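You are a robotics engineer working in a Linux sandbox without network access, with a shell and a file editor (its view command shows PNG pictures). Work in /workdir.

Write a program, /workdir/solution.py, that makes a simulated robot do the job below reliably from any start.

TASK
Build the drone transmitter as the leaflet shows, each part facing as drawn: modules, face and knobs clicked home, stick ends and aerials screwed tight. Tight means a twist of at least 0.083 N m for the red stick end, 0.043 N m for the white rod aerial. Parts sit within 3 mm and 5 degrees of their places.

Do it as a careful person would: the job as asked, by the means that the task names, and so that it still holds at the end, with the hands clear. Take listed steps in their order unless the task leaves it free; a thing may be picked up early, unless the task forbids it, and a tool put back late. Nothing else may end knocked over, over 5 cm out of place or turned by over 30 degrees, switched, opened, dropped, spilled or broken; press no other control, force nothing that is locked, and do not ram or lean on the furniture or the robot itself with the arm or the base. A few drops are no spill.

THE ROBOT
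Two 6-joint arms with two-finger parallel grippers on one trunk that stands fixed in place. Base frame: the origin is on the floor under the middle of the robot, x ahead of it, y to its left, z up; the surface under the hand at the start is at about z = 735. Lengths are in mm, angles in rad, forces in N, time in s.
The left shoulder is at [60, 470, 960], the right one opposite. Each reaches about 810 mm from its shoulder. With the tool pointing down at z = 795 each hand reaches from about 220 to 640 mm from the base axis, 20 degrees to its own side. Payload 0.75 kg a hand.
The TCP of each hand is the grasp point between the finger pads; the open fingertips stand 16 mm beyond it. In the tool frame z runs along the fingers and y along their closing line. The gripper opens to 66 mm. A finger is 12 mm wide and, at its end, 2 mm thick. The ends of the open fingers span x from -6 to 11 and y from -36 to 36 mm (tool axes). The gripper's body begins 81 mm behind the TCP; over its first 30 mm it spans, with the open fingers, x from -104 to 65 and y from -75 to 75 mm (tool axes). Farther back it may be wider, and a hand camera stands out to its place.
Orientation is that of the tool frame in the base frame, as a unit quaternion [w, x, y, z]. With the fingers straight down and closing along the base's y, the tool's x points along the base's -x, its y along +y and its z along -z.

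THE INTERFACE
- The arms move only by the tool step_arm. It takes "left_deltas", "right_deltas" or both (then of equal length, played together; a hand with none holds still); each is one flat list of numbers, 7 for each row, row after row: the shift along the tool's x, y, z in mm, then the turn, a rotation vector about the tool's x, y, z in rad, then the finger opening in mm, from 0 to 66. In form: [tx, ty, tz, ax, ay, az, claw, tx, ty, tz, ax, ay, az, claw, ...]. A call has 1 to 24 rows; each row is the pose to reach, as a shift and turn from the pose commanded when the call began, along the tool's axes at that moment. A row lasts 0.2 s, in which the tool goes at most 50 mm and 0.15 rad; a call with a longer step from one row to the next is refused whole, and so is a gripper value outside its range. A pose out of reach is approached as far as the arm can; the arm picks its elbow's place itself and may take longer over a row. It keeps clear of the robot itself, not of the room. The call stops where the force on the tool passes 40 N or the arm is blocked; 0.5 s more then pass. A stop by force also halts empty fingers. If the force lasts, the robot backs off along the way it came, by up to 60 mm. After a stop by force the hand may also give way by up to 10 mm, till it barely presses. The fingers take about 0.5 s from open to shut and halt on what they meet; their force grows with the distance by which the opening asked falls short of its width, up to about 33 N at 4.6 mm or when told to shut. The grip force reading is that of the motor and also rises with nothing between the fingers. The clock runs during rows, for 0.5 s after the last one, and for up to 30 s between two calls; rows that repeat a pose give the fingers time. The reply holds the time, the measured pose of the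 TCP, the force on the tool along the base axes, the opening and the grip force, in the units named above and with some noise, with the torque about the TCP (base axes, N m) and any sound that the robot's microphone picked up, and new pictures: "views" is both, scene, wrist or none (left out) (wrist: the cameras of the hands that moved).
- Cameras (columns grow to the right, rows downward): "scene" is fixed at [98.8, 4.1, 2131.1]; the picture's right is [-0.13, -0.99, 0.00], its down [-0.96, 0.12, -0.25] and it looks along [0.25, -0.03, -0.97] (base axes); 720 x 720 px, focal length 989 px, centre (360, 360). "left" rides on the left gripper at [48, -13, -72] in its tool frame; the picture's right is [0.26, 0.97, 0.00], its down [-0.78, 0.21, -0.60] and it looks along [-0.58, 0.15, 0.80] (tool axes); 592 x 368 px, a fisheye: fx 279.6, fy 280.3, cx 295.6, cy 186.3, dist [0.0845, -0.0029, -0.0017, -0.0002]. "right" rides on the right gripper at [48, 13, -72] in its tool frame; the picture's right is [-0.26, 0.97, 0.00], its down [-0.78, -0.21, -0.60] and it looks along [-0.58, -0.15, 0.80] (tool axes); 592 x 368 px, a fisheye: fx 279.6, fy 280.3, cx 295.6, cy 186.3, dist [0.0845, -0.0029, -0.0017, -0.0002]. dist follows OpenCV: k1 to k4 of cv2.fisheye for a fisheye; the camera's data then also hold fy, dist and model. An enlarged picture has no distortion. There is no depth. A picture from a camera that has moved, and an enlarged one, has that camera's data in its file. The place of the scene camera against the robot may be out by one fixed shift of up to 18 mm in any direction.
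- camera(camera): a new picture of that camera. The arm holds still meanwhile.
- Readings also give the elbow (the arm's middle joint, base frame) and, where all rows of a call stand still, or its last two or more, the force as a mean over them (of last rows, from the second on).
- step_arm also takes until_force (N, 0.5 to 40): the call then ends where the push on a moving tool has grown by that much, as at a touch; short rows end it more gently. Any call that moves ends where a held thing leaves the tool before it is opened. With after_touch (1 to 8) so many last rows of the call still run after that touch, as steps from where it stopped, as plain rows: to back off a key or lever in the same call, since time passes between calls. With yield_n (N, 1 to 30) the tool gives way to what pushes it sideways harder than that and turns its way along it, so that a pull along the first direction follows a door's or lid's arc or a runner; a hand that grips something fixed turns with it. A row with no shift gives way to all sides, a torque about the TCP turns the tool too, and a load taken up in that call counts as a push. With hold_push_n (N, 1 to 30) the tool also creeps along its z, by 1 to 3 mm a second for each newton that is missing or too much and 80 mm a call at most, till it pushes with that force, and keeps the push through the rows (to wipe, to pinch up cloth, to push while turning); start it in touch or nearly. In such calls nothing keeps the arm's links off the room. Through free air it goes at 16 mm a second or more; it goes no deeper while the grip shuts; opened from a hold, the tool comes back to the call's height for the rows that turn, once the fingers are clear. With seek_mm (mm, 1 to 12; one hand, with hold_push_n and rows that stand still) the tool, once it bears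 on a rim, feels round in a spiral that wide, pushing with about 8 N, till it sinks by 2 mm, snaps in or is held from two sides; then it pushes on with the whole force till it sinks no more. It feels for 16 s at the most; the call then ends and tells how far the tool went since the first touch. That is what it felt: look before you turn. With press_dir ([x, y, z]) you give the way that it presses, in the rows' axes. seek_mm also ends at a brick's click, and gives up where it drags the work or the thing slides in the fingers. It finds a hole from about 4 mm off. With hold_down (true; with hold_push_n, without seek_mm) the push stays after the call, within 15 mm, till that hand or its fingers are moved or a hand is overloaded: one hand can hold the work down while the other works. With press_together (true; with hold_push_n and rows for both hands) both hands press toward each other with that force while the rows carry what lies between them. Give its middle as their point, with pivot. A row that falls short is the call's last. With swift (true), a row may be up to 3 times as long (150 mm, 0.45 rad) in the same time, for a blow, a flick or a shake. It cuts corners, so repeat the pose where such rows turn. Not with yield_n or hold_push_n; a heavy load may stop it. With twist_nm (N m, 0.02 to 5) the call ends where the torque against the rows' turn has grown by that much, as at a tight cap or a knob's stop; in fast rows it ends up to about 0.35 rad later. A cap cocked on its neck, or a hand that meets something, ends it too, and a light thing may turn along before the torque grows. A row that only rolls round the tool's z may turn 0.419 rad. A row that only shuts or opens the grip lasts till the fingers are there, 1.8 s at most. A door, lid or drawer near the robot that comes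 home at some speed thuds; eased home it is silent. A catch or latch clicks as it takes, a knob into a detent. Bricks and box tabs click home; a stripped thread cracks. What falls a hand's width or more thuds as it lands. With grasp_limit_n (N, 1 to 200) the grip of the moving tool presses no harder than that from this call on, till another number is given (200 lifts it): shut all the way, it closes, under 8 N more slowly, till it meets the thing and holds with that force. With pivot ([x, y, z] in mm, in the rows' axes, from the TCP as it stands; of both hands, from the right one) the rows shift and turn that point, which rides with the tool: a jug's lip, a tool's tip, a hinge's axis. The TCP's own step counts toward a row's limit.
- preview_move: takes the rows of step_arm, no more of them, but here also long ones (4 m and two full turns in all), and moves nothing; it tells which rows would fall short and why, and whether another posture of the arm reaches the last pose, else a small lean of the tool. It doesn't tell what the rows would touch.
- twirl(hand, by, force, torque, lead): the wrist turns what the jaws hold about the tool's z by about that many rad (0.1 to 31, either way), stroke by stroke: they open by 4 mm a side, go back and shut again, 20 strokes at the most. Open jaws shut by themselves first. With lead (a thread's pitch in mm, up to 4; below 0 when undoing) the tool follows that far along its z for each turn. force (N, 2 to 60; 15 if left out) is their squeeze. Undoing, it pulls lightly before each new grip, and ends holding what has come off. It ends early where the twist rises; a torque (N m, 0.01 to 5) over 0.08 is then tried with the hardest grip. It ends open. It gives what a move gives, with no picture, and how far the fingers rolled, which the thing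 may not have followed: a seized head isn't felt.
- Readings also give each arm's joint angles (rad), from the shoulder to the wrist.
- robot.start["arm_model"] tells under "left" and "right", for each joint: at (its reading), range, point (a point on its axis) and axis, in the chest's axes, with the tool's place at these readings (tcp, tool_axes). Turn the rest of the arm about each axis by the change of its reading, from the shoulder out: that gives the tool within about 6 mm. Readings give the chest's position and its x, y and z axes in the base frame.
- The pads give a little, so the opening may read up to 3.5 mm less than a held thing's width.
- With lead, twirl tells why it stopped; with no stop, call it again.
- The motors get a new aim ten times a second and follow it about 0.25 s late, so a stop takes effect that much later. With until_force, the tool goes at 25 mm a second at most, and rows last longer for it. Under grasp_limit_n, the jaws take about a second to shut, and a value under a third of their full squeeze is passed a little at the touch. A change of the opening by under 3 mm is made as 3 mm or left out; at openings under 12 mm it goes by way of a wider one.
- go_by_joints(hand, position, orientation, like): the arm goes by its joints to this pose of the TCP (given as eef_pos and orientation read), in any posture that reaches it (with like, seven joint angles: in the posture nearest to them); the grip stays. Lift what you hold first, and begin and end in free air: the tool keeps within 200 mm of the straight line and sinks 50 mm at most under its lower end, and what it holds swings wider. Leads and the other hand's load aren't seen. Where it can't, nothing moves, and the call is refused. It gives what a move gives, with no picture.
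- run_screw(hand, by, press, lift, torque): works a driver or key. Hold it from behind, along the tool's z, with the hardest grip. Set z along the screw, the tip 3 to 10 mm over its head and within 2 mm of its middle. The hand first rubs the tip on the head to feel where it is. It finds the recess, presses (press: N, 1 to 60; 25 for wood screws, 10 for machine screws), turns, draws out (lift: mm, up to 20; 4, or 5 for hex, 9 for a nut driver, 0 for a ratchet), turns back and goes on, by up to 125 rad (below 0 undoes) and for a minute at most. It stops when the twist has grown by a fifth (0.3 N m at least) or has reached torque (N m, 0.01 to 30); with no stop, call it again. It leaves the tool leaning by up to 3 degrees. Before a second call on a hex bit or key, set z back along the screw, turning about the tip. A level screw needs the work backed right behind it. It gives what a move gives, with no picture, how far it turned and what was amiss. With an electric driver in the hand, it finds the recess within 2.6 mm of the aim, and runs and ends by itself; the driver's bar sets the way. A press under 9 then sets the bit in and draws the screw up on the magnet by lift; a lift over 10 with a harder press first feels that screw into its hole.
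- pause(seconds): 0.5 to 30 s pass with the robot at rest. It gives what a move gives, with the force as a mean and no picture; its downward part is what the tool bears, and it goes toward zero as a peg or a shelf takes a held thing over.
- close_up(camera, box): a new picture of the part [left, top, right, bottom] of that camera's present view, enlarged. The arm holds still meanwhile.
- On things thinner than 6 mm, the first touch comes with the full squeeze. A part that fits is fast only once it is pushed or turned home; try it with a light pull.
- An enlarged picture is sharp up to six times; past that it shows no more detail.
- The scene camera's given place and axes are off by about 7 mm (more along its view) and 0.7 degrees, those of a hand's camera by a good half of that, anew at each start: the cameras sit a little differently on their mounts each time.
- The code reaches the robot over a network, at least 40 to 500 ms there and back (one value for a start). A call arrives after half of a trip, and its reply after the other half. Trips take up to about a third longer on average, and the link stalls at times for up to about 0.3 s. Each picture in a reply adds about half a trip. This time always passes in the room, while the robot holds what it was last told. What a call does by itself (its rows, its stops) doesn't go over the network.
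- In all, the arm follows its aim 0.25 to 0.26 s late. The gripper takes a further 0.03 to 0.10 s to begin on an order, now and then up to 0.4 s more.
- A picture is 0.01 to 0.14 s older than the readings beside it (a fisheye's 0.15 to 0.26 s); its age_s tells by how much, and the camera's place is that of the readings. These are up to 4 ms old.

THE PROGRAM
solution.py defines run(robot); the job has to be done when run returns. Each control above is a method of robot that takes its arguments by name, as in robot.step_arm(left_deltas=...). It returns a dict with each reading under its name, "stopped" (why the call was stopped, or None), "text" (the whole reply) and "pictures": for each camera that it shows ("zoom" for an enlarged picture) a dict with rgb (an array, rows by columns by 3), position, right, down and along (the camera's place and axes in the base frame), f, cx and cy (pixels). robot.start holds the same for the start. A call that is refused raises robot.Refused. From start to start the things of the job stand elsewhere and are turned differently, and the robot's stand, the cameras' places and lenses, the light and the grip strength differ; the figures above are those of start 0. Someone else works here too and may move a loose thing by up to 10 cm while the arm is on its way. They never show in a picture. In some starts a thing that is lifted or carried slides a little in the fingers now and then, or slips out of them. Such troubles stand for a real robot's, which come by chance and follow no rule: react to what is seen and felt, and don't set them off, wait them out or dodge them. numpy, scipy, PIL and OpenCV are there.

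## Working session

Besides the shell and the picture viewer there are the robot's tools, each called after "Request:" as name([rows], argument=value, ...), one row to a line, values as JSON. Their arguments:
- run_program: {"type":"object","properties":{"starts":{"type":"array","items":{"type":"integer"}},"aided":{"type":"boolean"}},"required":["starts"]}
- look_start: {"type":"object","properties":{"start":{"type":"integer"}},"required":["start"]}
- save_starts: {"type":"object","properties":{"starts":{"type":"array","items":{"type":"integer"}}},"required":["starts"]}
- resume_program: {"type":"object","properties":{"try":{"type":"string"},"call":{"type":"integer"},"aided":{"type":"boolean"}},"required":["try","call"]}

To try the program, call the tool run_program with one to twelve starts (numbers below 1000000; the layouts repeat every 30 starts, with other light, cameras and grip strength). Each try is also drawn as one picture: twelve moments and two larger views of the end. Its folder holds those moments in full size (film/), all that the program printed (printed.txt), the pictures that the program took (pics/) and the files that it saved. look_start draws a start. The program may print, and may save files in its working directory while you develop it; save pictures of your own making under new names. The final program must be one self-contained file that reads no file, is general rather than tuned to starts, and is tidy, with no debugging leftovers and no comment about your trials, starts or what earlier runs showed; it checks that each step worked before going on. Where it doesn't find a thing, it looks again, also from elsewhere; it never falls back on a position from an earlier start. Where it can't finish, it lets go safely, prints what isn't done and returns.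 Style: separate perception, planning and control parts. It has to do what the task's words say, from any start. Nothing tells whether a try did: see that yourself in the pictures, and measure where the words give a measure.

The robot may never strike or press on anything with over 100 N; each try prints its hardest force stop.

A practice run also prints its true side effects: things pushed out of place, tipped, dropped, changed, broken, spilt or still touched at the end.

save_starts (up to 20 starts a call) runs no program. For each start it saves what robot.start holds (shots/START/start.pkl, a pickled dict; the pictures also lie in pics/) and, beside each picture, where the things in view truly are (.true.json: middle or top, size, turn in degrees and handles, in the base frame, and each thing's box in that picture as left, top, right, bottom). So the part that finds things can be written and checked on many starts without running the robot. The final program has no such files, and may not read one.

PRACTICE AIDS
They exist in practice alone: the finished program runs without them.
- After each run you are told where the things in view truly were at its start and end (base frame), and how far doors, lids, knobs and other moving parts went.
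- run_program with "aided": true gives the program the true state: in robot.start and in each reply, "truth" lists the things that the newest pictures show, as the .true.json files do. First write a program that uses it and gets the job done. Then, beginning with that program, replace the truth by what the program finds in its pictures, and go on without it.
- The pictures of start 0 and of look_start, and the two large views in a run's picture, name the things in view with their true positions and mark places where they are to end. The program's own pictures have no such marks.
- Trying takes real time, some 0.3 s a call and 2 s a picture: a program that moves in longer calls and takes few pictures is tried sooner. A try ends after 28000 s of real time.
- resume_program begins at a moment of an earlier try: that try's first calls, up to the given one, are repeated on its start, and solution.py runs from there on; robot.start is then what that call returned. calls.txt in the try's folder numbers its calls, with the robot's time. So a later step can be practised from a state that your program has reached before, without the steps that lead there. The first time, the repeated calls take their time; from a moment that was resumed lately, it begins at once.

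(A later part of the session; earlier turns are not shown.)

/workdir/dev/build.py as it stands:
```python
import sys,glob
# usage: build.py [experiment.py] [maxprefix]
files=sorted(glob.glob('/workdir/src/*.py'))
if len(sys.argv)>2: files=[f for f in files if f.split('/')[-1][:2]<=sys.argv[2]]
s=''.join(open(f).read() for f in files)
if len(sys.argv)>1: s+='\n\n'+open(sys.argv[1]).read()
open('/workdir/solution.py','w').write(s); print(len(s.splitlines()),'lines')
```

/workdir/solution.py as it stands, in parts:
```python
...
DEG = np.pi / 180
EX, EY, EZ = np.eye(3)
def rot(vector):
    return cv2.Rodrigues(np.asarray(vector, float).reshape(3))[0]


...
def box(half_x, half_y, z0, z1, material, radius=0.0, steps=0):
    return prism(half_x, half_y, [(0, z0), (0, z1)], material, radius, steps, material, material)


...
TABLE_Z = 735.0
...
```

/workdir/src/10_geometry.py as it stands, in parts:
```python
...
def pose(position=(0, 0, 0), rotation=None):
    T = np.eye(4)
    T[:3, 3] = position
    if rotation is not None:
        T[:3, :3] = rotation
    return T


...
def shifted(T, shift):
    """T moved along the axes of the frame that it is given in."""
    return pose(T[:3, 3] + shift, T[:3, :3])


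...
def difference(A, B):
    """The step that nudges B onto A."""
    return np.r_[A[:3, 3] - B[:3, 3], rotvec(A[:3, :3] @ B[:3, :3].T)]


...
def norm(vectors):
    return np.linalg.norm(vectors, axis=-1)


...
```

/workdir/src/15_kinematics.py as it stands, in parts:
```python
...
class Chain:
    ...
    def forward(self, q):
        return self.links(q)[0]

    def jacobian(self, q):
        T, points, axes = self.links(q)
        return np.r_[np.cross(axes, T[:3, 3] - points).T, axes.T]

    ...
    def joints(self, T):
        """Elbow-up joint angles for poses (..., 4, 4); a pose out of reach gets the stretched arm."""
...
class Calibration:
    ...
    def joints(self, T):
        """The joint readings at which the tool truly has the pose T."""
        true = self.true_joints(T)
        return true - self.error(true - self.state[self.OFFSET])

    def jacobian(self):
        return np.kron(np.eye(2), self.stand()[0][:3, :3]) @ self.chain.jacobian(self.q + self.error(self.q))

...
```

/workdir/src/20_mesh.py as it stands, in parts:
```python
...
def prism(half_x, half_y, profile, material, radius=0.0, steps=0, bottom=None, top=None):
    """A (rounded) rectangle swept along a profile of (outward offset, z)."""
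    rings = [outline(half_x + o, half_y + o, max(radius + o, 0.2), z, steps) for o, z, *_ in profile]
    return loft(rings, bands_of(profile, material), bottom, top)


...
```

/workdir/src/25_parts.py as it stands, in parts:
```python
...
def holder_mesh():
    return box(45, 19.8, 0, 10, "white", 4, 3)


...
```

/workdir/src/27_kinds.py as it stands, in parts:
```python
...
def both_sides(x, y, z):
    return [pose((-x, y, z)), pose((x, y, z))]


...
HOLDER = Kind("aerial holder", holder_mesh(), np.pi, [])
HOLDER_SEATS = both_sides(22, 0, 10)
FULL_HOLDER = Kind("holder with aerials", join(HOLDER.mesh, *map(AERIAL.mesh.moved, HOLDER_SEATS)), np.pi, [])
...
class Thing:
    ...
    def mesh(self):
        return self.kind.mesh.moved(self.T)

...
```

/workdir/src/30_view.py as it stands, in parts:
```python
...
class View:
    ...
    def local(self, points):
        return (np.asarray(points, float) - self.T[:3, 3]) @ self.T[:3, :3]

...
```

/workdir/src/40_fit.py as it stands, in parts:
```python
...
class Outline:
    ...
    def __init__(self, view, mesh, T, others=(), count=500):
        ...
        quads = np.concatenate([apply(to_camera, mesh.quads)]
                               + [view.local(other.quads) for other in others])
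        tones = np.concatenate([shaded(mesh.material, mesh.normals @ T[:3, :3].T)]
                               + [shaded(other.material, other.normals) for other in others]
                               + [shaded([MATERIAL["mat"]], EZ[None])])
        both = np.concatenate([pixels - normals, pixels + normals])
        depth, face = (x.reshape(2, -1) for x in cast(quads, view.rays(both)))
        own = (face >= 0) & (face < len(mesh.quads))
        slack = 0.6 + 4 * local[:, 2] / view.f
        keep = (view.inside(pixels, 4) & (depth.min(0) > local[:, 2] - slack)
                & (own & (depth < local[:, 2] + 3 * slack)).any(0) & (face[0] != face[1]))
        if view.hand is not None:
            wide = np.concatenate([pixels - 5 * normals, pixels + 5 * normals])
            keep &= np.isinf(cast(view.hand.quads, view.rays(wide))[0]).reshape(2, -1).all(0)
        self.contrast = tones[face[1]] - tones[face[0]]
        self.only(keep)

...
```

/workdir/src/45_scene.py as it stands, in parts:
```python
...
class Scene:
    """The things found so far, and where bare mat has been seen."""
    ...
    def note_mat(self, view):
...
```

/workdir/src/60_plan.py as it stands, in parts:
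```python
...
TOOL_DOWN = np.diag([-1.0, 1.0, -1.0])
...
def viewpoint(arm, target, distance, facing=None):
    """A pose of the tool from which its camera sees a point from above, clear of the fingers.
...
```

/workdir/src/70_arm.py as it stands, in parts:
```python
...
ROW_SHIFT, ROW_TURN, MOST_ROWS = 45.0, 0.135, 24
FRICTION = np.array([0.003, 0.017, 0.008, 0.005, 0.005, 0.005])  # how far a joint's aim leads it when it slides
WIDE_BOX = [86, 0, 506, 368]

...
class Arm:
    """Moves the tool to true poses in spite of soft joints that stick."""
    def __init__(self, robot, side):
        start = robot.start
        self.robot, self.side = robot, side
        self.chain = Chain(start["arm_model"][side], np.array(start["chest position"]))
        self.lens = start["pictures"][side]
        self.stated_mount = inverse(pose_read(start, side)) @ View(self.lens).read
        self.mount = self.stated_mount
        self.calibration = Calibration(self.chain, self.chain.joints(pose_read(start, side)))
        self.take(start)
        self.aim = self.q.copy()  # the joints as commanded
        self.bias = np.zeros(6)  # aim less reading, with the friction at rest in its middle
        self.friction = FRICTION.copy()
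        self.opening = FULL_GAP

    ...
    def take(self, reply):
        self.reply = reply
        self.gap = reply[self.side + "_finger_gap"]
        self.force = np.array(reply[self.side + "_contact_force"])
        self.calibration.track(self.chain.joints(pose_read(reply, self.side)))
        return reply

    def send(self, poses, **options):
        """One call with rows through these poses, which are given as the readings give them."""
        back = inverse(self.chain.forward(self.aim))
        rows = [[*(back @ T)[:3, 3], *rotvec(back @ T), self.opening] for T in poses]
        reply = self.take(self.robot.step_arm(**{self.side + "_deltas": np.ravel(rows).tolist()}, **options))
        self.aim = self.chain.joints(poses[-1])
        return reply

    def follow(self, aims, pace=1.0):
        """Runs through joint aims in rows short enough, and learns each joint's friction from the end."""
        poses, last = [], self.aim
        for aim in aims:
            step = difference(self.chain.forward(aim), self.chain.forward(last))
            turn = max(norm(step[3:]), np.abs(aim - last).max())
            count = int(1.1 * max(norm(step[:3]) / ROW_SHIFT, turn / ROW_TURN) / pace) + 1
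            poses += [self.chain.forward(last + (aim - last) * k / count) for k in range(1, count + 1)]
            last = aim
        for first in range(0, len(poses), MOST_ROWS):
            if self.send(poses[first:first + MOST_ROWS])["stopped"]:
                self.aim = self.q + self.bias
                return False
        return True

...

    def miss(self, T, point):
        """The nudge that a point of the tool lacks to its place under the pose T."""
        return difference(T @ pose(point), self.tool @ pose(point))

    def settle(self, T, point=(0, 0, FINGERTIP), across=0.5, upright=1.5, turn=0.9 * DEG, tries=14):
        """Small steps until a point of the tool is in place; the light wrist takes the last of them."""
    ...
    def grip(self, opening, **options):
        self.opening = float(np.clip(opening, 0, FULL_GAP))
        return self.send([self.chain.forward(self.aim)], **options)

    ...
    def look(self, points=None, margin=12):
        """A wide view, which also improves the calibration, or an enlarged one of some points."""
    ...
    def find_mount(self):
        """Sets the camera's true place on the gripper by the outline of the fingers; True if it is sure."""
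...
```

View /tmp/m.png

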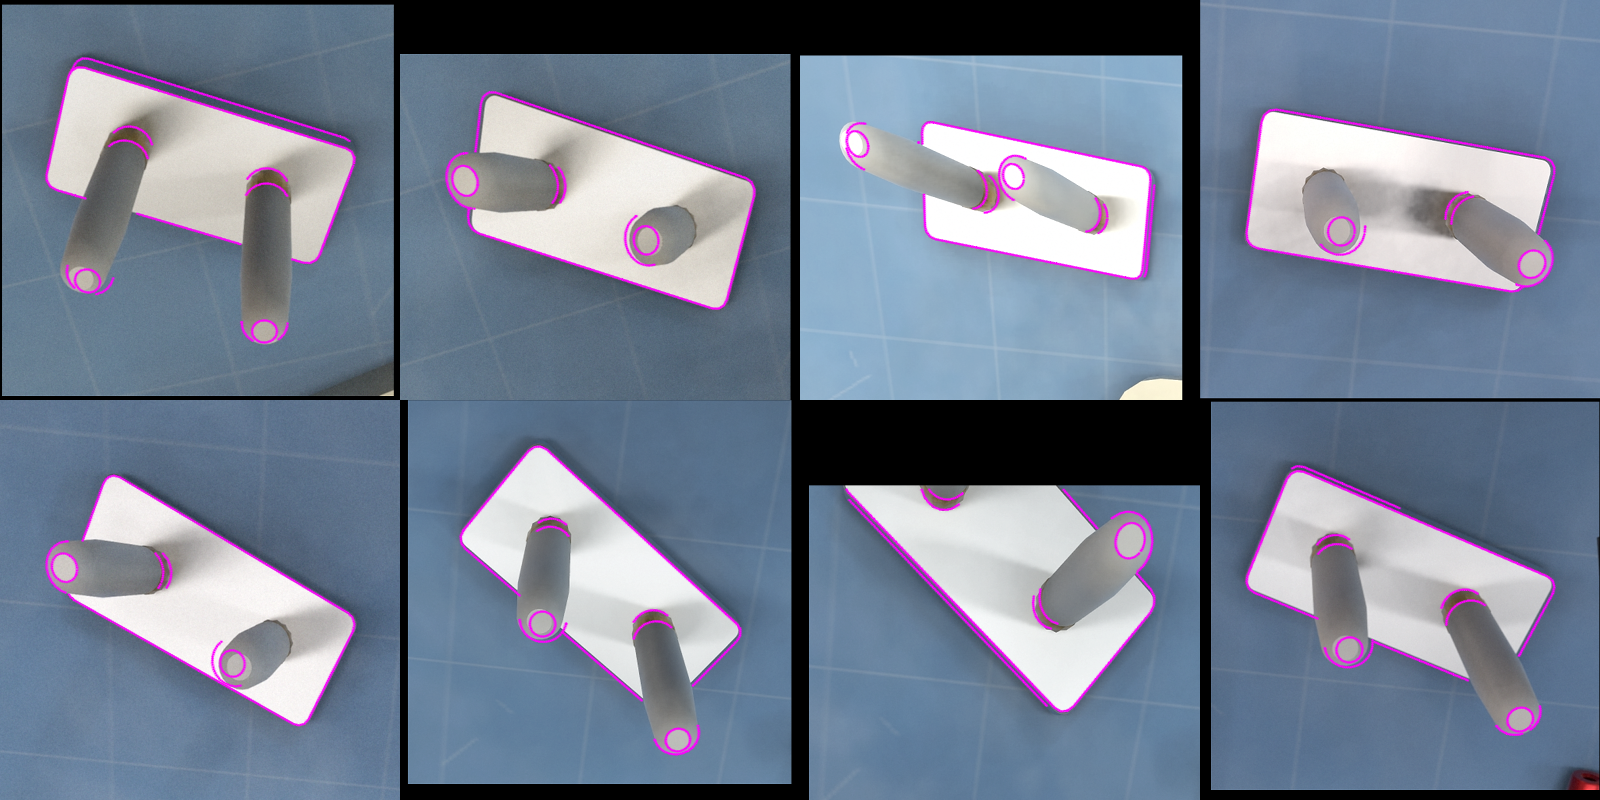

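```bash
cd /workdir && python3 - <<'EOF'
s=open('src/25_parts.py').read()
s=s.replace('return box(45, 19.8, 0, 10, "white", 4, 3)','return prism(44.5, 19.5, [(0, 0), (0, 10)], "grey", 4, 3, "grey", "white")')
open('src/25_parts.py','w').write(s)
s=open('src/27_kinds.py').read().replace("both_sides(22, 0, 10)","both_sides(22.5, 0, 10)")
open('src/27_kinds.py','w').write(s)
s=open('src/40_fit.py').read()
s=s.replace("slack = 0.6 + 4 * local[:, 2] / view.f\n","slack = 0.6 + 4 * local[:, 2] / view.f + 9 * ~mesh.crease[self.edge]\n")
open('src/40_fit.py','w').write(s)
s=open('src/70_arm.py').read()
s=s.replace('''        self.bias = np.zeros(6)  # aim less reading, with the friction at rest in its middle
        self.friction = FRICTION.copy()
''','')
s=s.replace("WIDE_BOX =","DROOP = np.array([0, -0.012, 0, 0, 0, 0])  # aim less reading, in the middle of the friction\nWIDE_BOX =")
a=s.index("    def follow("); b=s.index("    def miss(")
s=s[:a]+'''    def follow(self, aims, pace=1.0, **options):
        """Runs through joint aims in rows that are short enough; False if it was stopped."""
        poses, last = [], self.aim
        for aim in aims:
            step = difference(self.chain.forward(aim), self.chain.forward(last))
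            turn = max(norm(step[3:]), np.abs(aim - last).max())
            count = int(1.1 * max(norm(step[:3]) / ROW_SHIFT, turn / ROW_TURN) / pace) + 1
            poses += [self.chain.forward(last + (aim - last) * k / count) for k in range(1, count + 1)]
            last = aim
        for first in range(0, len(poses), MOST_ROWS):
            if self.send(poses[first:first + MOST_ROWS], **options)["stopped"]:
                self.aim = self.q + DROOP
                return False
        return True

    def step_joints(self, step):
        """Moves the joints by a small step; those with none are left in the middle of their friction."""
        before, lead = self.q, np.sign(step) * FRICTION
        self.follow([before + step + DROOP + lead])
        slid = np.sign(step) * (self.q - before) > np.minimum(0.0015, 0.5 * np.abs(step))
        self.aim = np.where(slid, self.q + DROOP + lead, self.aim - 0.3 * lead)

    def glide(self, poses, pace=1.0, **options):
        """Moves through true poses of the tool; each joint's aim leads it by its friction."""
        goals = np.array([self.q] + [self.calibration.joints(T) for T in poses])
        steps = np.diff(goals, axis=0)
        leads = np.where(np.abs(steps) > 0.002, np.sign(steps), 0) * FRICTION
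        done = self.follow(goals[1:] + DROOP + leads, pace, **options)
        if done:
            self.aim = np.where(np.abs(steps[-1]) > 2 * FRICTION, self.q + DROOP + leads[-1], self.aim)
        return done

'''+s[b:]
open('src/70_arm.py','w').write(s)
EOF
cat > dev/exp_e0.py <<'EOF'
def run(robot):
    np.set_printoptions(precision=1,suppress=True,linewidth=200)
    out=open('log.txt','w')
    def P(*a): print(*a,file=out,flush=True)
    a=Arm(robot,'right'); l=Arm(robot,'left'); l.glide([pose(l.chain.shoulder+(300,0,60),TOOL_DOWN)])
    n=[0]; take=a.take
    def counted(r): n[0]+=1; return take(r)
    a.take=counted
    a.glide([viewpoint(a,np.array([420,-200,TABLE_Z]),330,0.)]); P('mount',a.find_mount()); v=a.look()
    sc=Scene(); sc.note_mat(v)
    a.glide([viewpoint(a,np.array([380,-120,TABLE_Z]),330,0.)]); v=a.look(); sc.note_mat(v)
    D=cv2.distanceTransform(sc.bare.astype(np.uint8),cv2.DIST_L2,5)*5
    r=norm(sc.cells-a.chain.shoulder[:2]); D[(r<380)|(r>500)]=0
    spot=sc.cells.reshape(-1,2)[D.argmax()]; P('spot',spot,D.max())
    tip=np.array([3.2,0,16])
    def at(z,yaw=0,dx=0,dy=0): return pose((spot[0]+dx,spot[1]+dy,TABLE_Z+z),rot(EZ*yaw)@TOOL_DOWN)@pose(-tip)
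    def st(tag):
        m=a.miss(at(0),tip); P('%-14s'%tag,'pos',-m[:3],'rot',-m[3:]/DEG,'F',a.force,'Tq',np.array(a.reply['right_torque'])*100,'lead',(a.aim-a.q)*1000,'t',a.reply['time_s'],a.reply['stopped'] or '')
    rng=np.random.default_rng(0)
    for k in range(8):
        yaw,dx,dy=rng.uniform(-1.5,1.5),*rng.uniform(-60,60,2)
        a.glide([at(150,yaw,dx,dy),at(125,yaw,dx,dy)]); m0=a.miss(at(125,yaw,dx,dy),tip); n[0]=0
        ok=a.settle(at(125,yaw,dx,dy),tip); m1=a.miss(at(125,yaw,dx,dy),tip); c=n[0]
        a.glide([at(113,yaw,dx,dy)],0.1); m2=a.miss(at(113,yaw,dx,dy),tip)
        f=lambda m: np.r_[m[:3],m[3:]/DEG]
        P('glide',f(m0),'settle',ok,c,f(m1),'down',f(m2))
    a.grip(0); a.glide([at(120),at(60)]); a.look(); a.glide([at(20)]); a.settle(at(20),tip); a.look(); st('hover')
    T0=a.chain.forward(a.aim)
    for d in (5,10,15,20,25,30,35,40,45,50,60,70,80,60,40,20,0):
        a.send([shifted(T0,(0,0,-d))]*2); st('down %d'%d)
        if a.reply['stopped']: break
    a.aim=a.q+DROOP if a.reply['stopped'] else a.aim
    def probe(tag):
        T0=a.chain.forward(a.aim)
        a.send([T0]); st(tag+' hold')
        a.send([shifted(T0,(0,0,20)),shifted(T0,(0,0,40))]); st(tag+' +40')
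        a.glide([at(70)]); a.glide([at(15)]); a.settle(at(15),tip); st('hover')
    a.glide([at(70)]); a.glide([at(15)]); a.settle(at(15),tip); st('hover')
    for F in (4,10):
        T0=a.chain.forward(a.aim); r=a.send([shifted(T0,(0,0,-d)) for d in range(5,70,5)],until_force=F); P(r['text']); a.aim=a.q+DROOP; st('until %d'%F); probe('until')
    for F in (6,20):
        a.glide([at(2)],0.2); T0=a.chain.forward(a.aim); r=a.send([T0]*12,hold_push_n=F); P(r['text']); a.aim=a.q+DROOP; st('push %d'%F); probe('push')
    a.glide([at(120)])
EOF
python3 dev/build.py dev/exp_e0.py
```

```text
1372 lines
```

Request:
run_program(starts=[1])

```text
start 1: the program ran to its end; ended at 141 s after 104 calls; force stops 1, the hardest at 41 N; side effects: none; picture: runs/011_start1/film.png
truly, at the start (base frame, mm): grey transmitter base middle [513.0, -116.0, 749.0], turned 38.0 degrees; green transmitter board middle [543.0, 370.0, 743.0], turned -74.0 degrees; teal transmitter battery middle [365.0, 193.0, 747.0], turned -105.0 degrees; control stick unit middle [510.0, 98.0, 762.0], turned -161.0 degrees; orange toggle switch unit middle [323.0, 54.0, 761.0], turned -162.0 degrees; silver vibration motor middle [423.0, 354.0, 748.0], turned -155.0 degrees; control stick unit middle [614.0, 57.0, 762.0], turned -167.0 degrees; orange toggle switch unit middle [328.0, -86.0, 761.0], turned 97.0 degrees; silver vibration motor middle [450.0, 46.0, 748.0], turned 32.0 degrees; blue display module middle [642.0, 240.0, 744.0], turned 129.0 degrees; silver radio module middle [345.0, 4.0, 744.0], turned -174.0 degrees; cream transmitter face middle [532.0, -380.0, 751.0], turned 103.0 degrees; red stick end middle [371.0, 40.0, 741.0], turned -25.0 degrees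; yellow-topped knob middle [394.0, -301.0, 742.0], turned -176.0 degrees; white rod aerial middle [379.0, -373.0, 793.0], turned -121.0 degrees; red stick end middle [304.0, -171.0, 741.0], turned 172.0 degrees
truly, at the end (base frame, mm): grey transmitter base middle [513.0, -116.0, 749.0], turned 38.0 degrees; green transmitter board middle [543.0, 370.0, 743.0], turned -74.0 degrees; teal transmitter battery middle [365.0, 193.0, 747.0], turned -105.0 degrees; control stick unit middle [510.0, 98.0, 762.0], turned -161.0 degrees; orange toggle switch unit middle [323.0, 54.0, 761.0], turned -162.0 degrees; silver vibration motor middle [423.0, 354.0, 748.0], turned -155.0 degrees; control stick unit middle [614.0, 57.0, 762.0], turned -167.0 degrees; orange toggle switch unit middle [328.0, -86.0, 761.0], turned 97.0 degrees; silver vibration motor middle [450.0, 46.0, 748.0], turned 32.0 degrees; blue display module middle [642.0, 240.0, 744.0], turned 129.0 degrees; silver radio module middle [345.0, 4.0, 744.0], turned -174.0 degrees; cream transmitter face middle [532.0, -380.0, 751.0], turned 103.0 degrees; red stick end middle [371.0, 40.0, 741.0], turned -25.0 degrees; yellow-topped knob middle [394.0, -301.0, 742.0], turned -176.0 degrees; white rod aerial middle [379.0, -373.0, 793.0], turned -121.0 degrees; red stick end middle [304.0, -171.0, 741.0], turned 172.0 degrees
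```

```bash
cd /workdir && cat $(ls -d runs/* | tail -1)/log.txt | cut -c1-420
```

```text
mount True
spot [ 387.5 -217.5] 76.968994
glide [-0.5 -2.4 -0.2 -0.3  0.3 -0.1] settle True 2 [-0.2 -0.   1.   0.3  0.  -0.2] down [ 1.6 -0.6 -1.3 -0.2  0.1  0. ]
glide [-1.3 -0.6 -0.5  0.   0.2 -0.1] settle True 6 [-0.3  0.  -0.1 -0.   0.3  0.1] down [ 1.3 -0.4 -2.  -0.2  0.2  0.1]
glide [ 4.   0.3 -1.5 -0.2 -0.2  0.3] settle True 5 [ 0.3  0.  -0.1  0.3 -0.   0.2] down [-0.8 -1.3  0.7 -0.4 -0.1  0. ]
glide [ 3.   0.  -0.6  0.2 -0.4  0.1] settle True 9 [ 0.1 -0.3 -0.2  0.1 -0.1 -0.1] down [-1.5 -1.7  0.7 -0.1  0.2 -0.2]
glide [-1.4  2.8  0.6  0.4 -0.2 -0. ] settle True 2 [-0.4  0.1  0.7  0.2  0.1 -0.2] down [-1.1 -0.7  1.3 -0.   0.3  0.2]
glide [ 3.9  0.5  3.   0.2 -0.4 -0.4] settle True 5 [ 0.2 -0.  -0.7  0.1 -0.  -0. ] down [-0.9 -1.  -1.6 -0.2  0.3 -0. ]
glide [ 0.  -1.1 -1.9 -0.1  0.   0. ] settle True 1 [ 0.2 -0.4  1.1 -0.   0.1 -0.2] down [-0.2 -0.3 -1.6  0.3 -0.1 -0.2]
glide [-1.4  0.3 -1.1 -0.2  0.3 -0.1] settle True 1 [ 0.1  0.2 -0.3 -0.2 -0.2  0. ] down [-0.6  0.1  0.5  0.1  0.1  0. ]
hover          pos [ 0.2  0.5 18.8] rot [-0.   0.  -0.3] F [-1.  -1.2 -4.1] Tq [ 10. -18.   5.] lead [ -0.1 -25.7 -10.2   3.5   5.6   0.1] t 85.4 
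down 5         pos [ 1.9  1.8 19.9] rot [ 0.2 -0.2 -0.3] F [-1.3 -1.2 -0.9] Tq [-18.  16.   7.] lead [  0.  -13.8  -3.2   4.5  -7.6  -0.7] t 87.0 
down 10        pos [ 4.1  3.6 19.9] rot [ 0.6 -0.8 -0.2] F [-4.1 -3.3  1.2] Tq [-17.  11.   4.] lead [-0.6 -2.5 -1.4  6.2 -6.3 -0.8] t 88.2 
down 15        pos [ 5.6  4.9 19. ] rot [ 0.9 -1.1 -0.3] F [-6.  -3.1  2.8] Tq [-18.  11.   4.] lead [-0.3  6.5 -0.9  4.8 -7.4 -1.6] t 89.3 
down 20        pos [ 6.2  5.3 13.7] rot [ 1.  -1.1 -0.2] F [-4.  -4.   2.9] Tq [-14.  15.   4.] lead [ 0.2  4.   2.2  4.8 -8.  -1.2] t 90.5 
down 25        pos [ 7.   6.1 10.5] rot [ 1.2 -1.4 -0.2] F [-3.2 -2.   2.9] Tq [-13.  14.   6.] lead [ 0.6  8.9  0.3  3.6 -5.4  0.1] t 91.7 
down 30        pos [6.9 6.2 5.1] rot [ 1.2 -1.3 -0.1] F [-3.3 -0.6  2.3] Tq [-16.  13.   3.] lead [ 0.2  7.7  1.3  3.6 -5.2  1.7] t 92.9 
down 35        pos [ 6.3  5.8 -0. ] rot [ 1.  -1.1 -0.2] F [-5.7 -3.8  6.5] Tq [-10.  17.   2.] lead [ -0.2   6.2   3.9   5.3 -11.8  -2.1] t 94.0 
down 40        pos [ 6.5  5.9 -0.2] rot [ 1.1 -1.1 -0.1] F [-12.  -10.3  18.9] Tq [-18.  27.   5.] lead [  0.9  18.4   2.8   3.1 -21.8   2.4] t 95.2 
down 45        pos [ 6.5  5.9 -0.4] rot [ 1.1 -1.1  0. ] F [-14.7 -12.9  29.9] Tq [-35.  66.  10.] lead [  1.1  30.4   2.2   3.7 -33.2   3.8] t 96.4 
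down 50        pos [7.2 7.9 0.1] rot [ 1.3 -1.3  0. ] F [0.2 0.  0.7] Tq [ 16. -16.  -4.] lead [ -1.9  43.4   3.3   3.4 -41.6   0.7] t 97.7 stopped in row 2 (right hand): the force on the tool passed its limit at 41 N (the readings are from after the stop); the commanded pose is now the measured one
hover          pos [ 0.  -0.1 14.2] rot [-0.1 -0.3 -0.2] F [ 0.   0.2 -0.9] Tq [ 16. -11.  -3.] lead [  0.3 -11.7  -1.5  -5.    5.    0.1] t 102.9 
time_s: 105.0
left_eef_pos: [355.3, 471.4, 1024.1]
left_orientation: [0.009, 0.002, 1.0, -0.01]
left_contact_force: [1.6, -0.7, 0.5]
left_torque: [-0.01, 0.13, -0.02]
left_finger_gap: 66.0
left_grasp_force: 0.0
left_joint angles: [-0.017, -0.213, 0.0, 1.925, 0.019, 1.414, -0.026]
left_elbow: [55.0, 470.1, 1265.9]
right_eef_pos: [385.1, -215.2, 752.3]
right_orientation: [0.012, 0.008, 1.0, 0.019]
right_contact_force: [-1.8, -0.6, 1.6]
right_torque: [0.09, -0.09, 0.01]
right_finger_gap: 0.0
right_grasp_force: 0.2
right_joint angles: [0.658, 0.565, 0.0, 1.876, 0.026, 0.656, 0.651]
right_elbow: [227.1, -341.0, 1181.0]
right joints allow a turn about the tool's z of: [2.269, -3.665]
chest position: [-0.0, 0.0, 959.9]
chest axes: [[1.0, 0.0, 0.0001], [0.0, 1.0, 0.0], [-0.0001, 0.0, 1.0]]
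stops so far: 1, the hardest at 41 N
stopped in row 6 (right hand): the force on the tool changed by as much as was asked; the commanded pose now lies on the row's line, as far along as the tool got
until 4        pos [1.  0.6 0.7] rot [ 0.2 -0.7 -0.3] F [-1.8 -0.6  1.6] Tq [ 9. -9.  1.] lead [  0. -12.   0.   0.   0.   0.] t 105.0 stopped in row 6 (right hand): the force on the tool changed by as much as was asked; the commanded pose now lies on the row's line, as far along as the tool got
until hold     pos [1.  0.6 0.7] rot [ 0.2 -0.7 -0.3] F [-1.  -0.7 -0.1] Tq [ 7. -8. -2.] lead [  0. -12.   0.  -0.  -0.   0.] t 105.9 
until +40      pos [-2.6 -2.5 28.7] rot [-0.6  0.2 -0.4] F [ 2.4  1.7 -4.3] Tq [ 10. -14.  -1.] lead [ -0.3 -35.8  -7.7  -0.9  11.5   0.7] t 107.1 
hover          pos [ 0.2 -0.2 15.2] rot [-0.3 -0.2  0.1] F [-0.2  0.3 -4.4] Tq [ 8. -8. -1.] lead [ -0.3 -29.   -8.   -5.   -1.6  -0.2] t 111.3 
time_s: 113.8
left_eef_pos: [355.3, 471.4, 1023.9]
left_orientation: [0.009, 0.002, 1.0, -0.01]
left_contact_force: [-0.4, -0.6, 1.0]
left_torque: [0.01, 0.08, 0.0]
left_finger_gap: 66.0
left_grasp_force: 0.1
left_joint angles: [-0.017, -0.215, 0.0, 1.925, 0.019, 1.412, -0.026]
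left_elbow: [53.8, 470.2, 1265.9]
right_eef_pos: [391.1, -210.5, 752.6]
right_orientation: [0.02, 0.001, 0.999, 0.025]
right_contact_force: [-1.0, -0.8, 2.4]
right_torque: [0.1, -0.14, 0.07]
right_finger_gap: 0.0
right_grasp_force: 0.6
right_joint angles: [0.658, 0.574, 0.0, 1.859, 0.024, 0.649, 0.641]
right_elbow: [229.1, -340.1, 1180.0]
right joints allow a turn about the tool's z of: [2.443, -3.665]
chest position: [-0.0, 0.0, 959.9]
chest axes: [[1.0, 0.0, 0.0001], [0.0, 1.0, 0.0], [-0.0001, 0.0, 1.0]]
stops so far: 1, the hardest at 41 N
stopped in row 9 (right hand): the force on the tool changed by as much as was asked; the commanded pose now lies on the row's line, as far along as the tool got
until 10       pos [6.5 5.1 0.5] rot [ 0.8 -1.5  0.5] F [-1.  -0.8  2.4] Tq [ 10. -14.   7.] lead [  0. -12.   0.   0.   0.   0.] t 113.8 stopped in row 9 (right hand): the force on the tool changed by as much as was asked; the commanded pose now lies on the row's line, as far along as the tool got
until hold     pos [6.5 5.1 0.5] rot [ 0.8 -1.5  0.5] F [-1.5 -1.   1.2] Tq [  8. -13.   2.] lead [ -0.  -11.8  -0.    0.   -0.2  -0. ] t 114.9 
until +40      pos [ 2.2  1.3 28.3] rot [-0.2 -0.3  0.3] F [-0.5 -0.8 -5.2] Tq [ 12. -13.   1.] lead [ -0.  -36.9  -5.4  -1.2   3.1  -0.9] t 116.0 
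hover          pos [-0.1 -0.3 14.8] rot [ 0.4 -0.  -0.5] F [-0.4 -0.5 -1.3] Tq [-18.  15.   1.] lead [  0.8 -11.8  -0.2   5.   -5.    1.1] t 120.2 
time_s: 124.8
left_eef_pos: [355.3, 471.3, 1023.9]
left_orientation: [0.009, 0.002, 1.0, -0.01]
left_contact_force: [0.7, 0.6, -1.1]
left_mean force: [0.41, -0.13, 0.1]
left_torque: [0.04, 0.03, 0.02]
left_finger_gap: 66.0
left_grasp_force: 0.0
left_joint angles: [-0.017, -0.215, 0.0, 1.927, 0.019, 1.412, -0.026]
left_elbow: [53.8, 470.2, 1265.9]
right_eef_pos: [387.1, -215.2, 752.2]
right_orientation: [0.011, 0.006, 1.0, 0.02]
right_contact_force: [-7.2, -6.7, 9.4]
right_mean force: [-7.13, -6.24, 9.13]
right_torque: [-0.02, 0.04, -0.01]
right_finger_gap: 0.0
right_grasp_force: 0.0
right_joint angles: [0.653, 0.571, 0.0, 1.864, 0.031, 0.667, 0.639]
right_elbow: [229.1, -340.9, 1180.1]
right joints allow a turn about the tool's z of: [2.443, -3.665]
chest position: [-0.1, 0.0, 959.9]
chest axes: [[1.0, 0.0, 0.0002], [0.0, 1.0, 0.0], [-0.0002, 0.0, 1.0]]
stops so far: 1, the hardest at 41 N
push 6         pos [2.2 0.3 0.3] rot [ 0.2 -0.5 -0.1] F [-7.2 -6.7  9.4] Tq [-2.  4. -1.] lead [  0. -12.   0.   0.   0.   0.] t 124.8 
push hold      pos [2.5 0.3 0.3] rot [ 0.1 -0.5 -0.1] F [-8.3 -7.4  9.9] Tq [3. 5. 1.] lead [ -0.6 -12.7   1.4   2.7  -2.   -2.7] t 125.8 
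push +40       pos [-1.9 -3.6 23.7] rot [-0.9  0.8 -0.2] F [ 0.3 -0.7 -4.9] Tq [16. -9. -1.] lead [  0.4 -49.7  -2.8  -1.   10.5   1.5] t 127.0 
hover          pos [ 0.1 -0.3 14.1] rot [-0.2  0.1  0.3] F [1.8 1.3 1.1] Tq [ 12. -10.  -3.] lead [-0.4  5.   8.  -5.   1.8 -3.8] t 130.2 
time_s: 134.6
left_eef_pos: [355.3, 471.3, 1023.9]
left_orientation: [0.01, 0.002, 1.0, -0.01]
left_contact_force: [0.1, -0.4, -0.4]
left_mean force: [0.33, -0.04, 0.02]
left_torque: [0.0, 0.02, -0.03]
left_finger_gap: 66.0
left_grasp_force: 0.0
left_joint angles: [-0.017, -0.215, 0.0, 1.927, 0.019, 1.41, -0.026]
left_elbow: [53.8, 470.2, 1265.9]
right_eef_pos: [382.5, -215.8, 751.9]
right_orientation: [0.005, 0.009, 1.0, 0.019]
right_contact_force: [-5.1, -6.1, 20.7]
right_mean force: [-6.46, -6.12, 21.77]
right_torque: [-0.26, 0.34, 0.08]
right_finger_gap: 0.0
right_grasp_force: 0.1
right_joint angles: [0.656, 0.567, 0.0, 1.876, 0.038, 0.668, 0.641]
right_elbow: [228.0, -341.0, 1180.9]
right joints allow a turn about the tool's z of: [2.443, -3.665]
chest position: [-0.2, 0.0, 959.9]
chest axes: [[1.0, 0.0, 0.0004], [0.0, 1.0, 0.0], [-0.0004, 0.0, 1.0]]
stops so far: 1, the hardest at 41 N
push 20        pos [-1.8 -0.2  0.4] rot [ 0.1  0.1 -0.4] F [-5.1 -6.1 20.7] Tq [-26.  34.   8.] lead [  0. -12.   0.   0.   0.   0.] t 134.6 
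push hold      pos [-1.8 -0.2  0.3] rot [ 0.1  0.1 -0.4] F [-5.7 -5.2 22. ] Tq [-19.  31.   8.] lead [  0.  -12.3   0.   -0.    0.2   0. ] t 135.6 
push +40       pos [-7.6 -4.6 16.6] rot [-1.1  1.6 -0.5] F [ 1.8  1.9 -4. ] Tq [ 12. -15.  -2.] lead [ -0.4 -65.7  -7.1  -3.3  26.4   3. ] t 136.7 
hover          pos [ 0.1 -0.  14.7] rot [ 0.3 -0.7  0.4] F [-3.7 -4.2  3.3] Tq [-7. 19. -5.] lead [-0.2  5.  -8.  -5.  -5.  -0.4] t 139.9 
```

```bash
cd /workdir
cat > dev/exp_e1.py <<'EOF'
import pickle
def run(robot):
    np.set_printoptions(precision=1,suppress=True,linewidth=200)
    out=open('log.txt','w')
    def P(*a): print(*a,file=out,flush=True)
    a=Arm(robot,'right'); l=Arm(robot,'left'); l.glide([pose(l.chain.shoulder+(300,0,60),TOOL_DOWN)])
    a.glide([viewpoint(a,np.array([420,-200,TABLE_Z]),330,0.)]); P('mount',a.find_mount()); v=a.look()
    sc=Scene(); sc.note_mat(v)
    a.glide([viewpoint(a,np.array([380,-120,TABLE_Z]),330,0.)]); v=a.look(); sc.note_mat(v)
    D=cv2.distanceTransform(sc.bare.astype(np.uint8),cv2.DIST_L2,5)*5
    r=norm(sc.cells-a.chain.shoulder[:2]); D[(r<380)|(r>500)]=0
    spot=sc.cells.reshape(-1,2)[D.argmax()]; P('spot',spot,D.max())
    tip=np.array([3.2,0,16]); out_yaw=np.arctan2(*(spot-a.chain.shoulder[:2])[::-1])
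    def at(z): return pose((spot[0],spot[1],TABLE_Z+z),rot(EZ*out_yaw)@TOOL_DOWN)@pose(-tip)
    R=rot(EZ*out_yaw)
    def st(tag):
        m=a.miss(at(0),tip); W=np.r_[a.reply.get('right_mean force',a.force),np.array(a.reply['right_torque'])*1000]
        tau=a.chain.jacobian(a.q).T@W/1000
        P('%-8s'%tag,'pos',-m[:3]@R,'F',W[:3]@R,'lead',(a.aim-a.q-DROOP)*1000,'tau',np.array2string(-tau,precision=2),(a.reply['stopped'] or '')[:40])
    a.grip(0); a.glide([at(120),at(60)]); a.look(); a.glide([at(20)]); a.settle(at(20),tip); a.look(); st('hover')
    a.glide([at(0)],0.1); st('touch')
    q0=a.aim.copy(); base=q0+np.array([0,0.025,0.012,0,0,0])
    def go(q,tag): a.send([a.chain.forward(q)]*3); st(tag)
    go(q0+(base-q0)/2,'half'); go(base,'base')
    for j,d in ((1,.012),(2,.012),(4,.012),(3,.012),(0,.008)):
        for k in (1,0,-1,0):
            go(base+np.eye(6)[j]*d*k,'j%d %+d'%(j,k))
    go(q0,'off')
    a.glide([at(120)])
EOF
python3 dev/build.py dev/exp_e1.py
```

```text
1358 lines
```

Request:
run_program(starts=[1,6])

```text
start 1: the program ran to its end; ended at 58 s after 44 calls; force stops 0; side effects: none; picture: runs/012_start1/film.png
truly, at the start (base frame, mm): grey transmitter base middle [513.0, -116.0, 749.0], turned 38.0 degrees; green transmitter board middle [543.0, 370.0, 743.0], turned -74.0 degrees; teal transmitter battery middle [365.0, 193.0, 747.0], turned -105.0 degrees; control stick unit middle [510.0, 98.0, 762.0], turned -161.0 degrees; orange toggle switch unit middle [323.0, 54.0, 761.0], turned -162.0 degrees; silver vibration motor middle [423.0, 354.0, 748.0], turned -155.0 degrees; control stick unit middle [614.0, 57.0, 762.0], turned -167.0 degrees; orange toggle switch unit middle [328.0, -86.0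, 761.0], turned 97.0 degrees; silver vibration motor middle [450.0, 46.0, 748.0], turned 32.0 degrees; blue display module middle [642.0, 240.0, 744.0], turned 129.0 degrees; silver radio module middle [345.0, 4.0, 744.0], turned -174.0 degrees; cream transmitter face middle [532.0, -380.0, 751.0], turned 103.0 degrees; red stick end middle [371.0, 40.0, 741.0], turned -25.0 degrees; yellow-topped knob middle [394.0, -301.0, 742.0], turned -176.0 degrees; white rod aerial middle [379.0, -373.0, 793.0], turned -121.0 degrees; red stick end middle [304.0, -171.0, 741.0], turned 172.0 degrees
truly, at the end (base frame, mm): grey transmitter base middle [513.0, -116.0, 749.0], turned 38.0 degrees; green transmitter board middle [543.0, 370.0, 743.0], turned -74.0 degrees; teal transmitter battery middle [365.0, 193.0, 747.0], turned -105.0 degrees; control stick unit middle [510.0, 98.0, 762.0], turned -161.0 degrees; orange toggle switch unit middle [323.0, 54.0, 761.0], turned -162.0 degrees; silver vibration motor middle [423.0, 354.0, 748.0], turned -155.0 degrees; control stick unit middle [614.0, 57.0, 762.0], turned -167.0 degrees; orange toggle switch unit middle [328.0, -86.0, 761.0], turned 97.0 degrees; silver vibration motor middle [450.0, 46.0, 748.0], turned 32.0 degrees; blue display module middle [642.0, 240.0, 744.0], turned 129.0 degrees; silver radio module middle [345.0, 4.0, 744.0], turned -174.0 degrees; cream transmitter face middle [532.0, -380.0, 751.0], turned 103.0 degrees; red stick end middle [371.0, 40.0, 741.0], turned -25.0 degrees; yellow-topped knob middle [394.0, -301.0, 742.0], turned -176.0 degrees; white rod aerial middle [379.0, -373.0, 793.0], turned -121.0 degrees; red stick end middle [304.0, -171.0, 741.0], turned 172.0 degrees

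start 6: the program ran to its end; ended at 48 s after 37 calls; force stops 0; side effects: none; picture: runs/012_start6/film.png
truly, at the start (base frame, mm): grey transmitter base middle [472.0, -120.0, 749.0], turned 80.0 degrees; green transmitter board middle [502.0, 53.0, 743.0], turned 91.0 degrees; teal transmitter battery middle [331.0, -90.0, 747.0], turned -139.0 degrees; control stick unit middle [600.0, 277.0, 762.0], turned 43.0 degrees; orange toggle switch unit middle [452.0, 347.0, 761.0], turned 21.0 degrees; silver vibration motor middle [285.0, 46.0, 748.0], turned 14.0 degrees; control stick unit middle [335.0, -14.0, 762.0], turned 175.0 degrees; orange toggle switch unit middle [565.0, 4.0, 761.0], turned 101.0 degrees; silver vibration motor middle [581.0, 82.0, 748.0], turned -115.0 degrees; blue display module middle [456.0, 149.0, 744.0], turned 54.0 degrees; silver radio module middle [399.0, 240.0, 744.0], turned 146.0 degrees; cream transmitter face middle [551.0, -457.0, 751.0], turned 95.0 degrees; red stick end middle [437.0, 70.0, 741.0], turned -124.0 degrees; yellow-topped knob middle [642.0, -106.0, 742.0], turned 68.0 degrees; white rod aerial middle [373.0, -333.0, 793.0], turned -125.0 degrees; red stick end middle [338.0, 41.0, 741.0], turned -78.0 degrees
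truly, at the end (base frame, mm): grey transmitter base middle [472.0, -120.0, 749.0], turned 80.0 degrees; green transmitter board middle [502.0, 53.0, 743.0], turned 91.0 degrees; teal transmitter battery middle [331.0, -90.0, 747.0], turned -139.0 degrees; control stick unit middle [600.0, 277.0, 762.0], turned 43.0 degrees; orange toggle switch unit middle [452.0, 347.0, 761.0], turned 21.0 degrees; silver vibration motor middle [285.0, 46.0, 748.0], turned 14.0 degrees; control stick unit middle [335.0, -14.0, 762.0], turned 175.0 degrees; orange toggle switch unit middle [565.0, 4.0, 761.0], turned 101.0 degrees; silver vibration motor middle [581.0, 82.0, 748.0], turned -115.0 degrees; blue display module middle [456.0, 149.0, 744.0], turned 54.0 degrees; silver radio module middle [399.0, 240.0, 744.0], turned 146.0 degrees; cream transmitter face middle [551.0, -457.0, 751.0], turned 95.0 degrees; red stick end middle [437.0, 70.0, 741.0], turned -124.0 degrees; yellow-topped knob middle [642.0, -106.0, 742.0], turned 68.0 degrees; white rod aerial middle [373.0, -333.0, 793.0], turned -125.0 degrees; red stick end middle [338.0, 41.0, 741.0], turned -78.0 degrees
```

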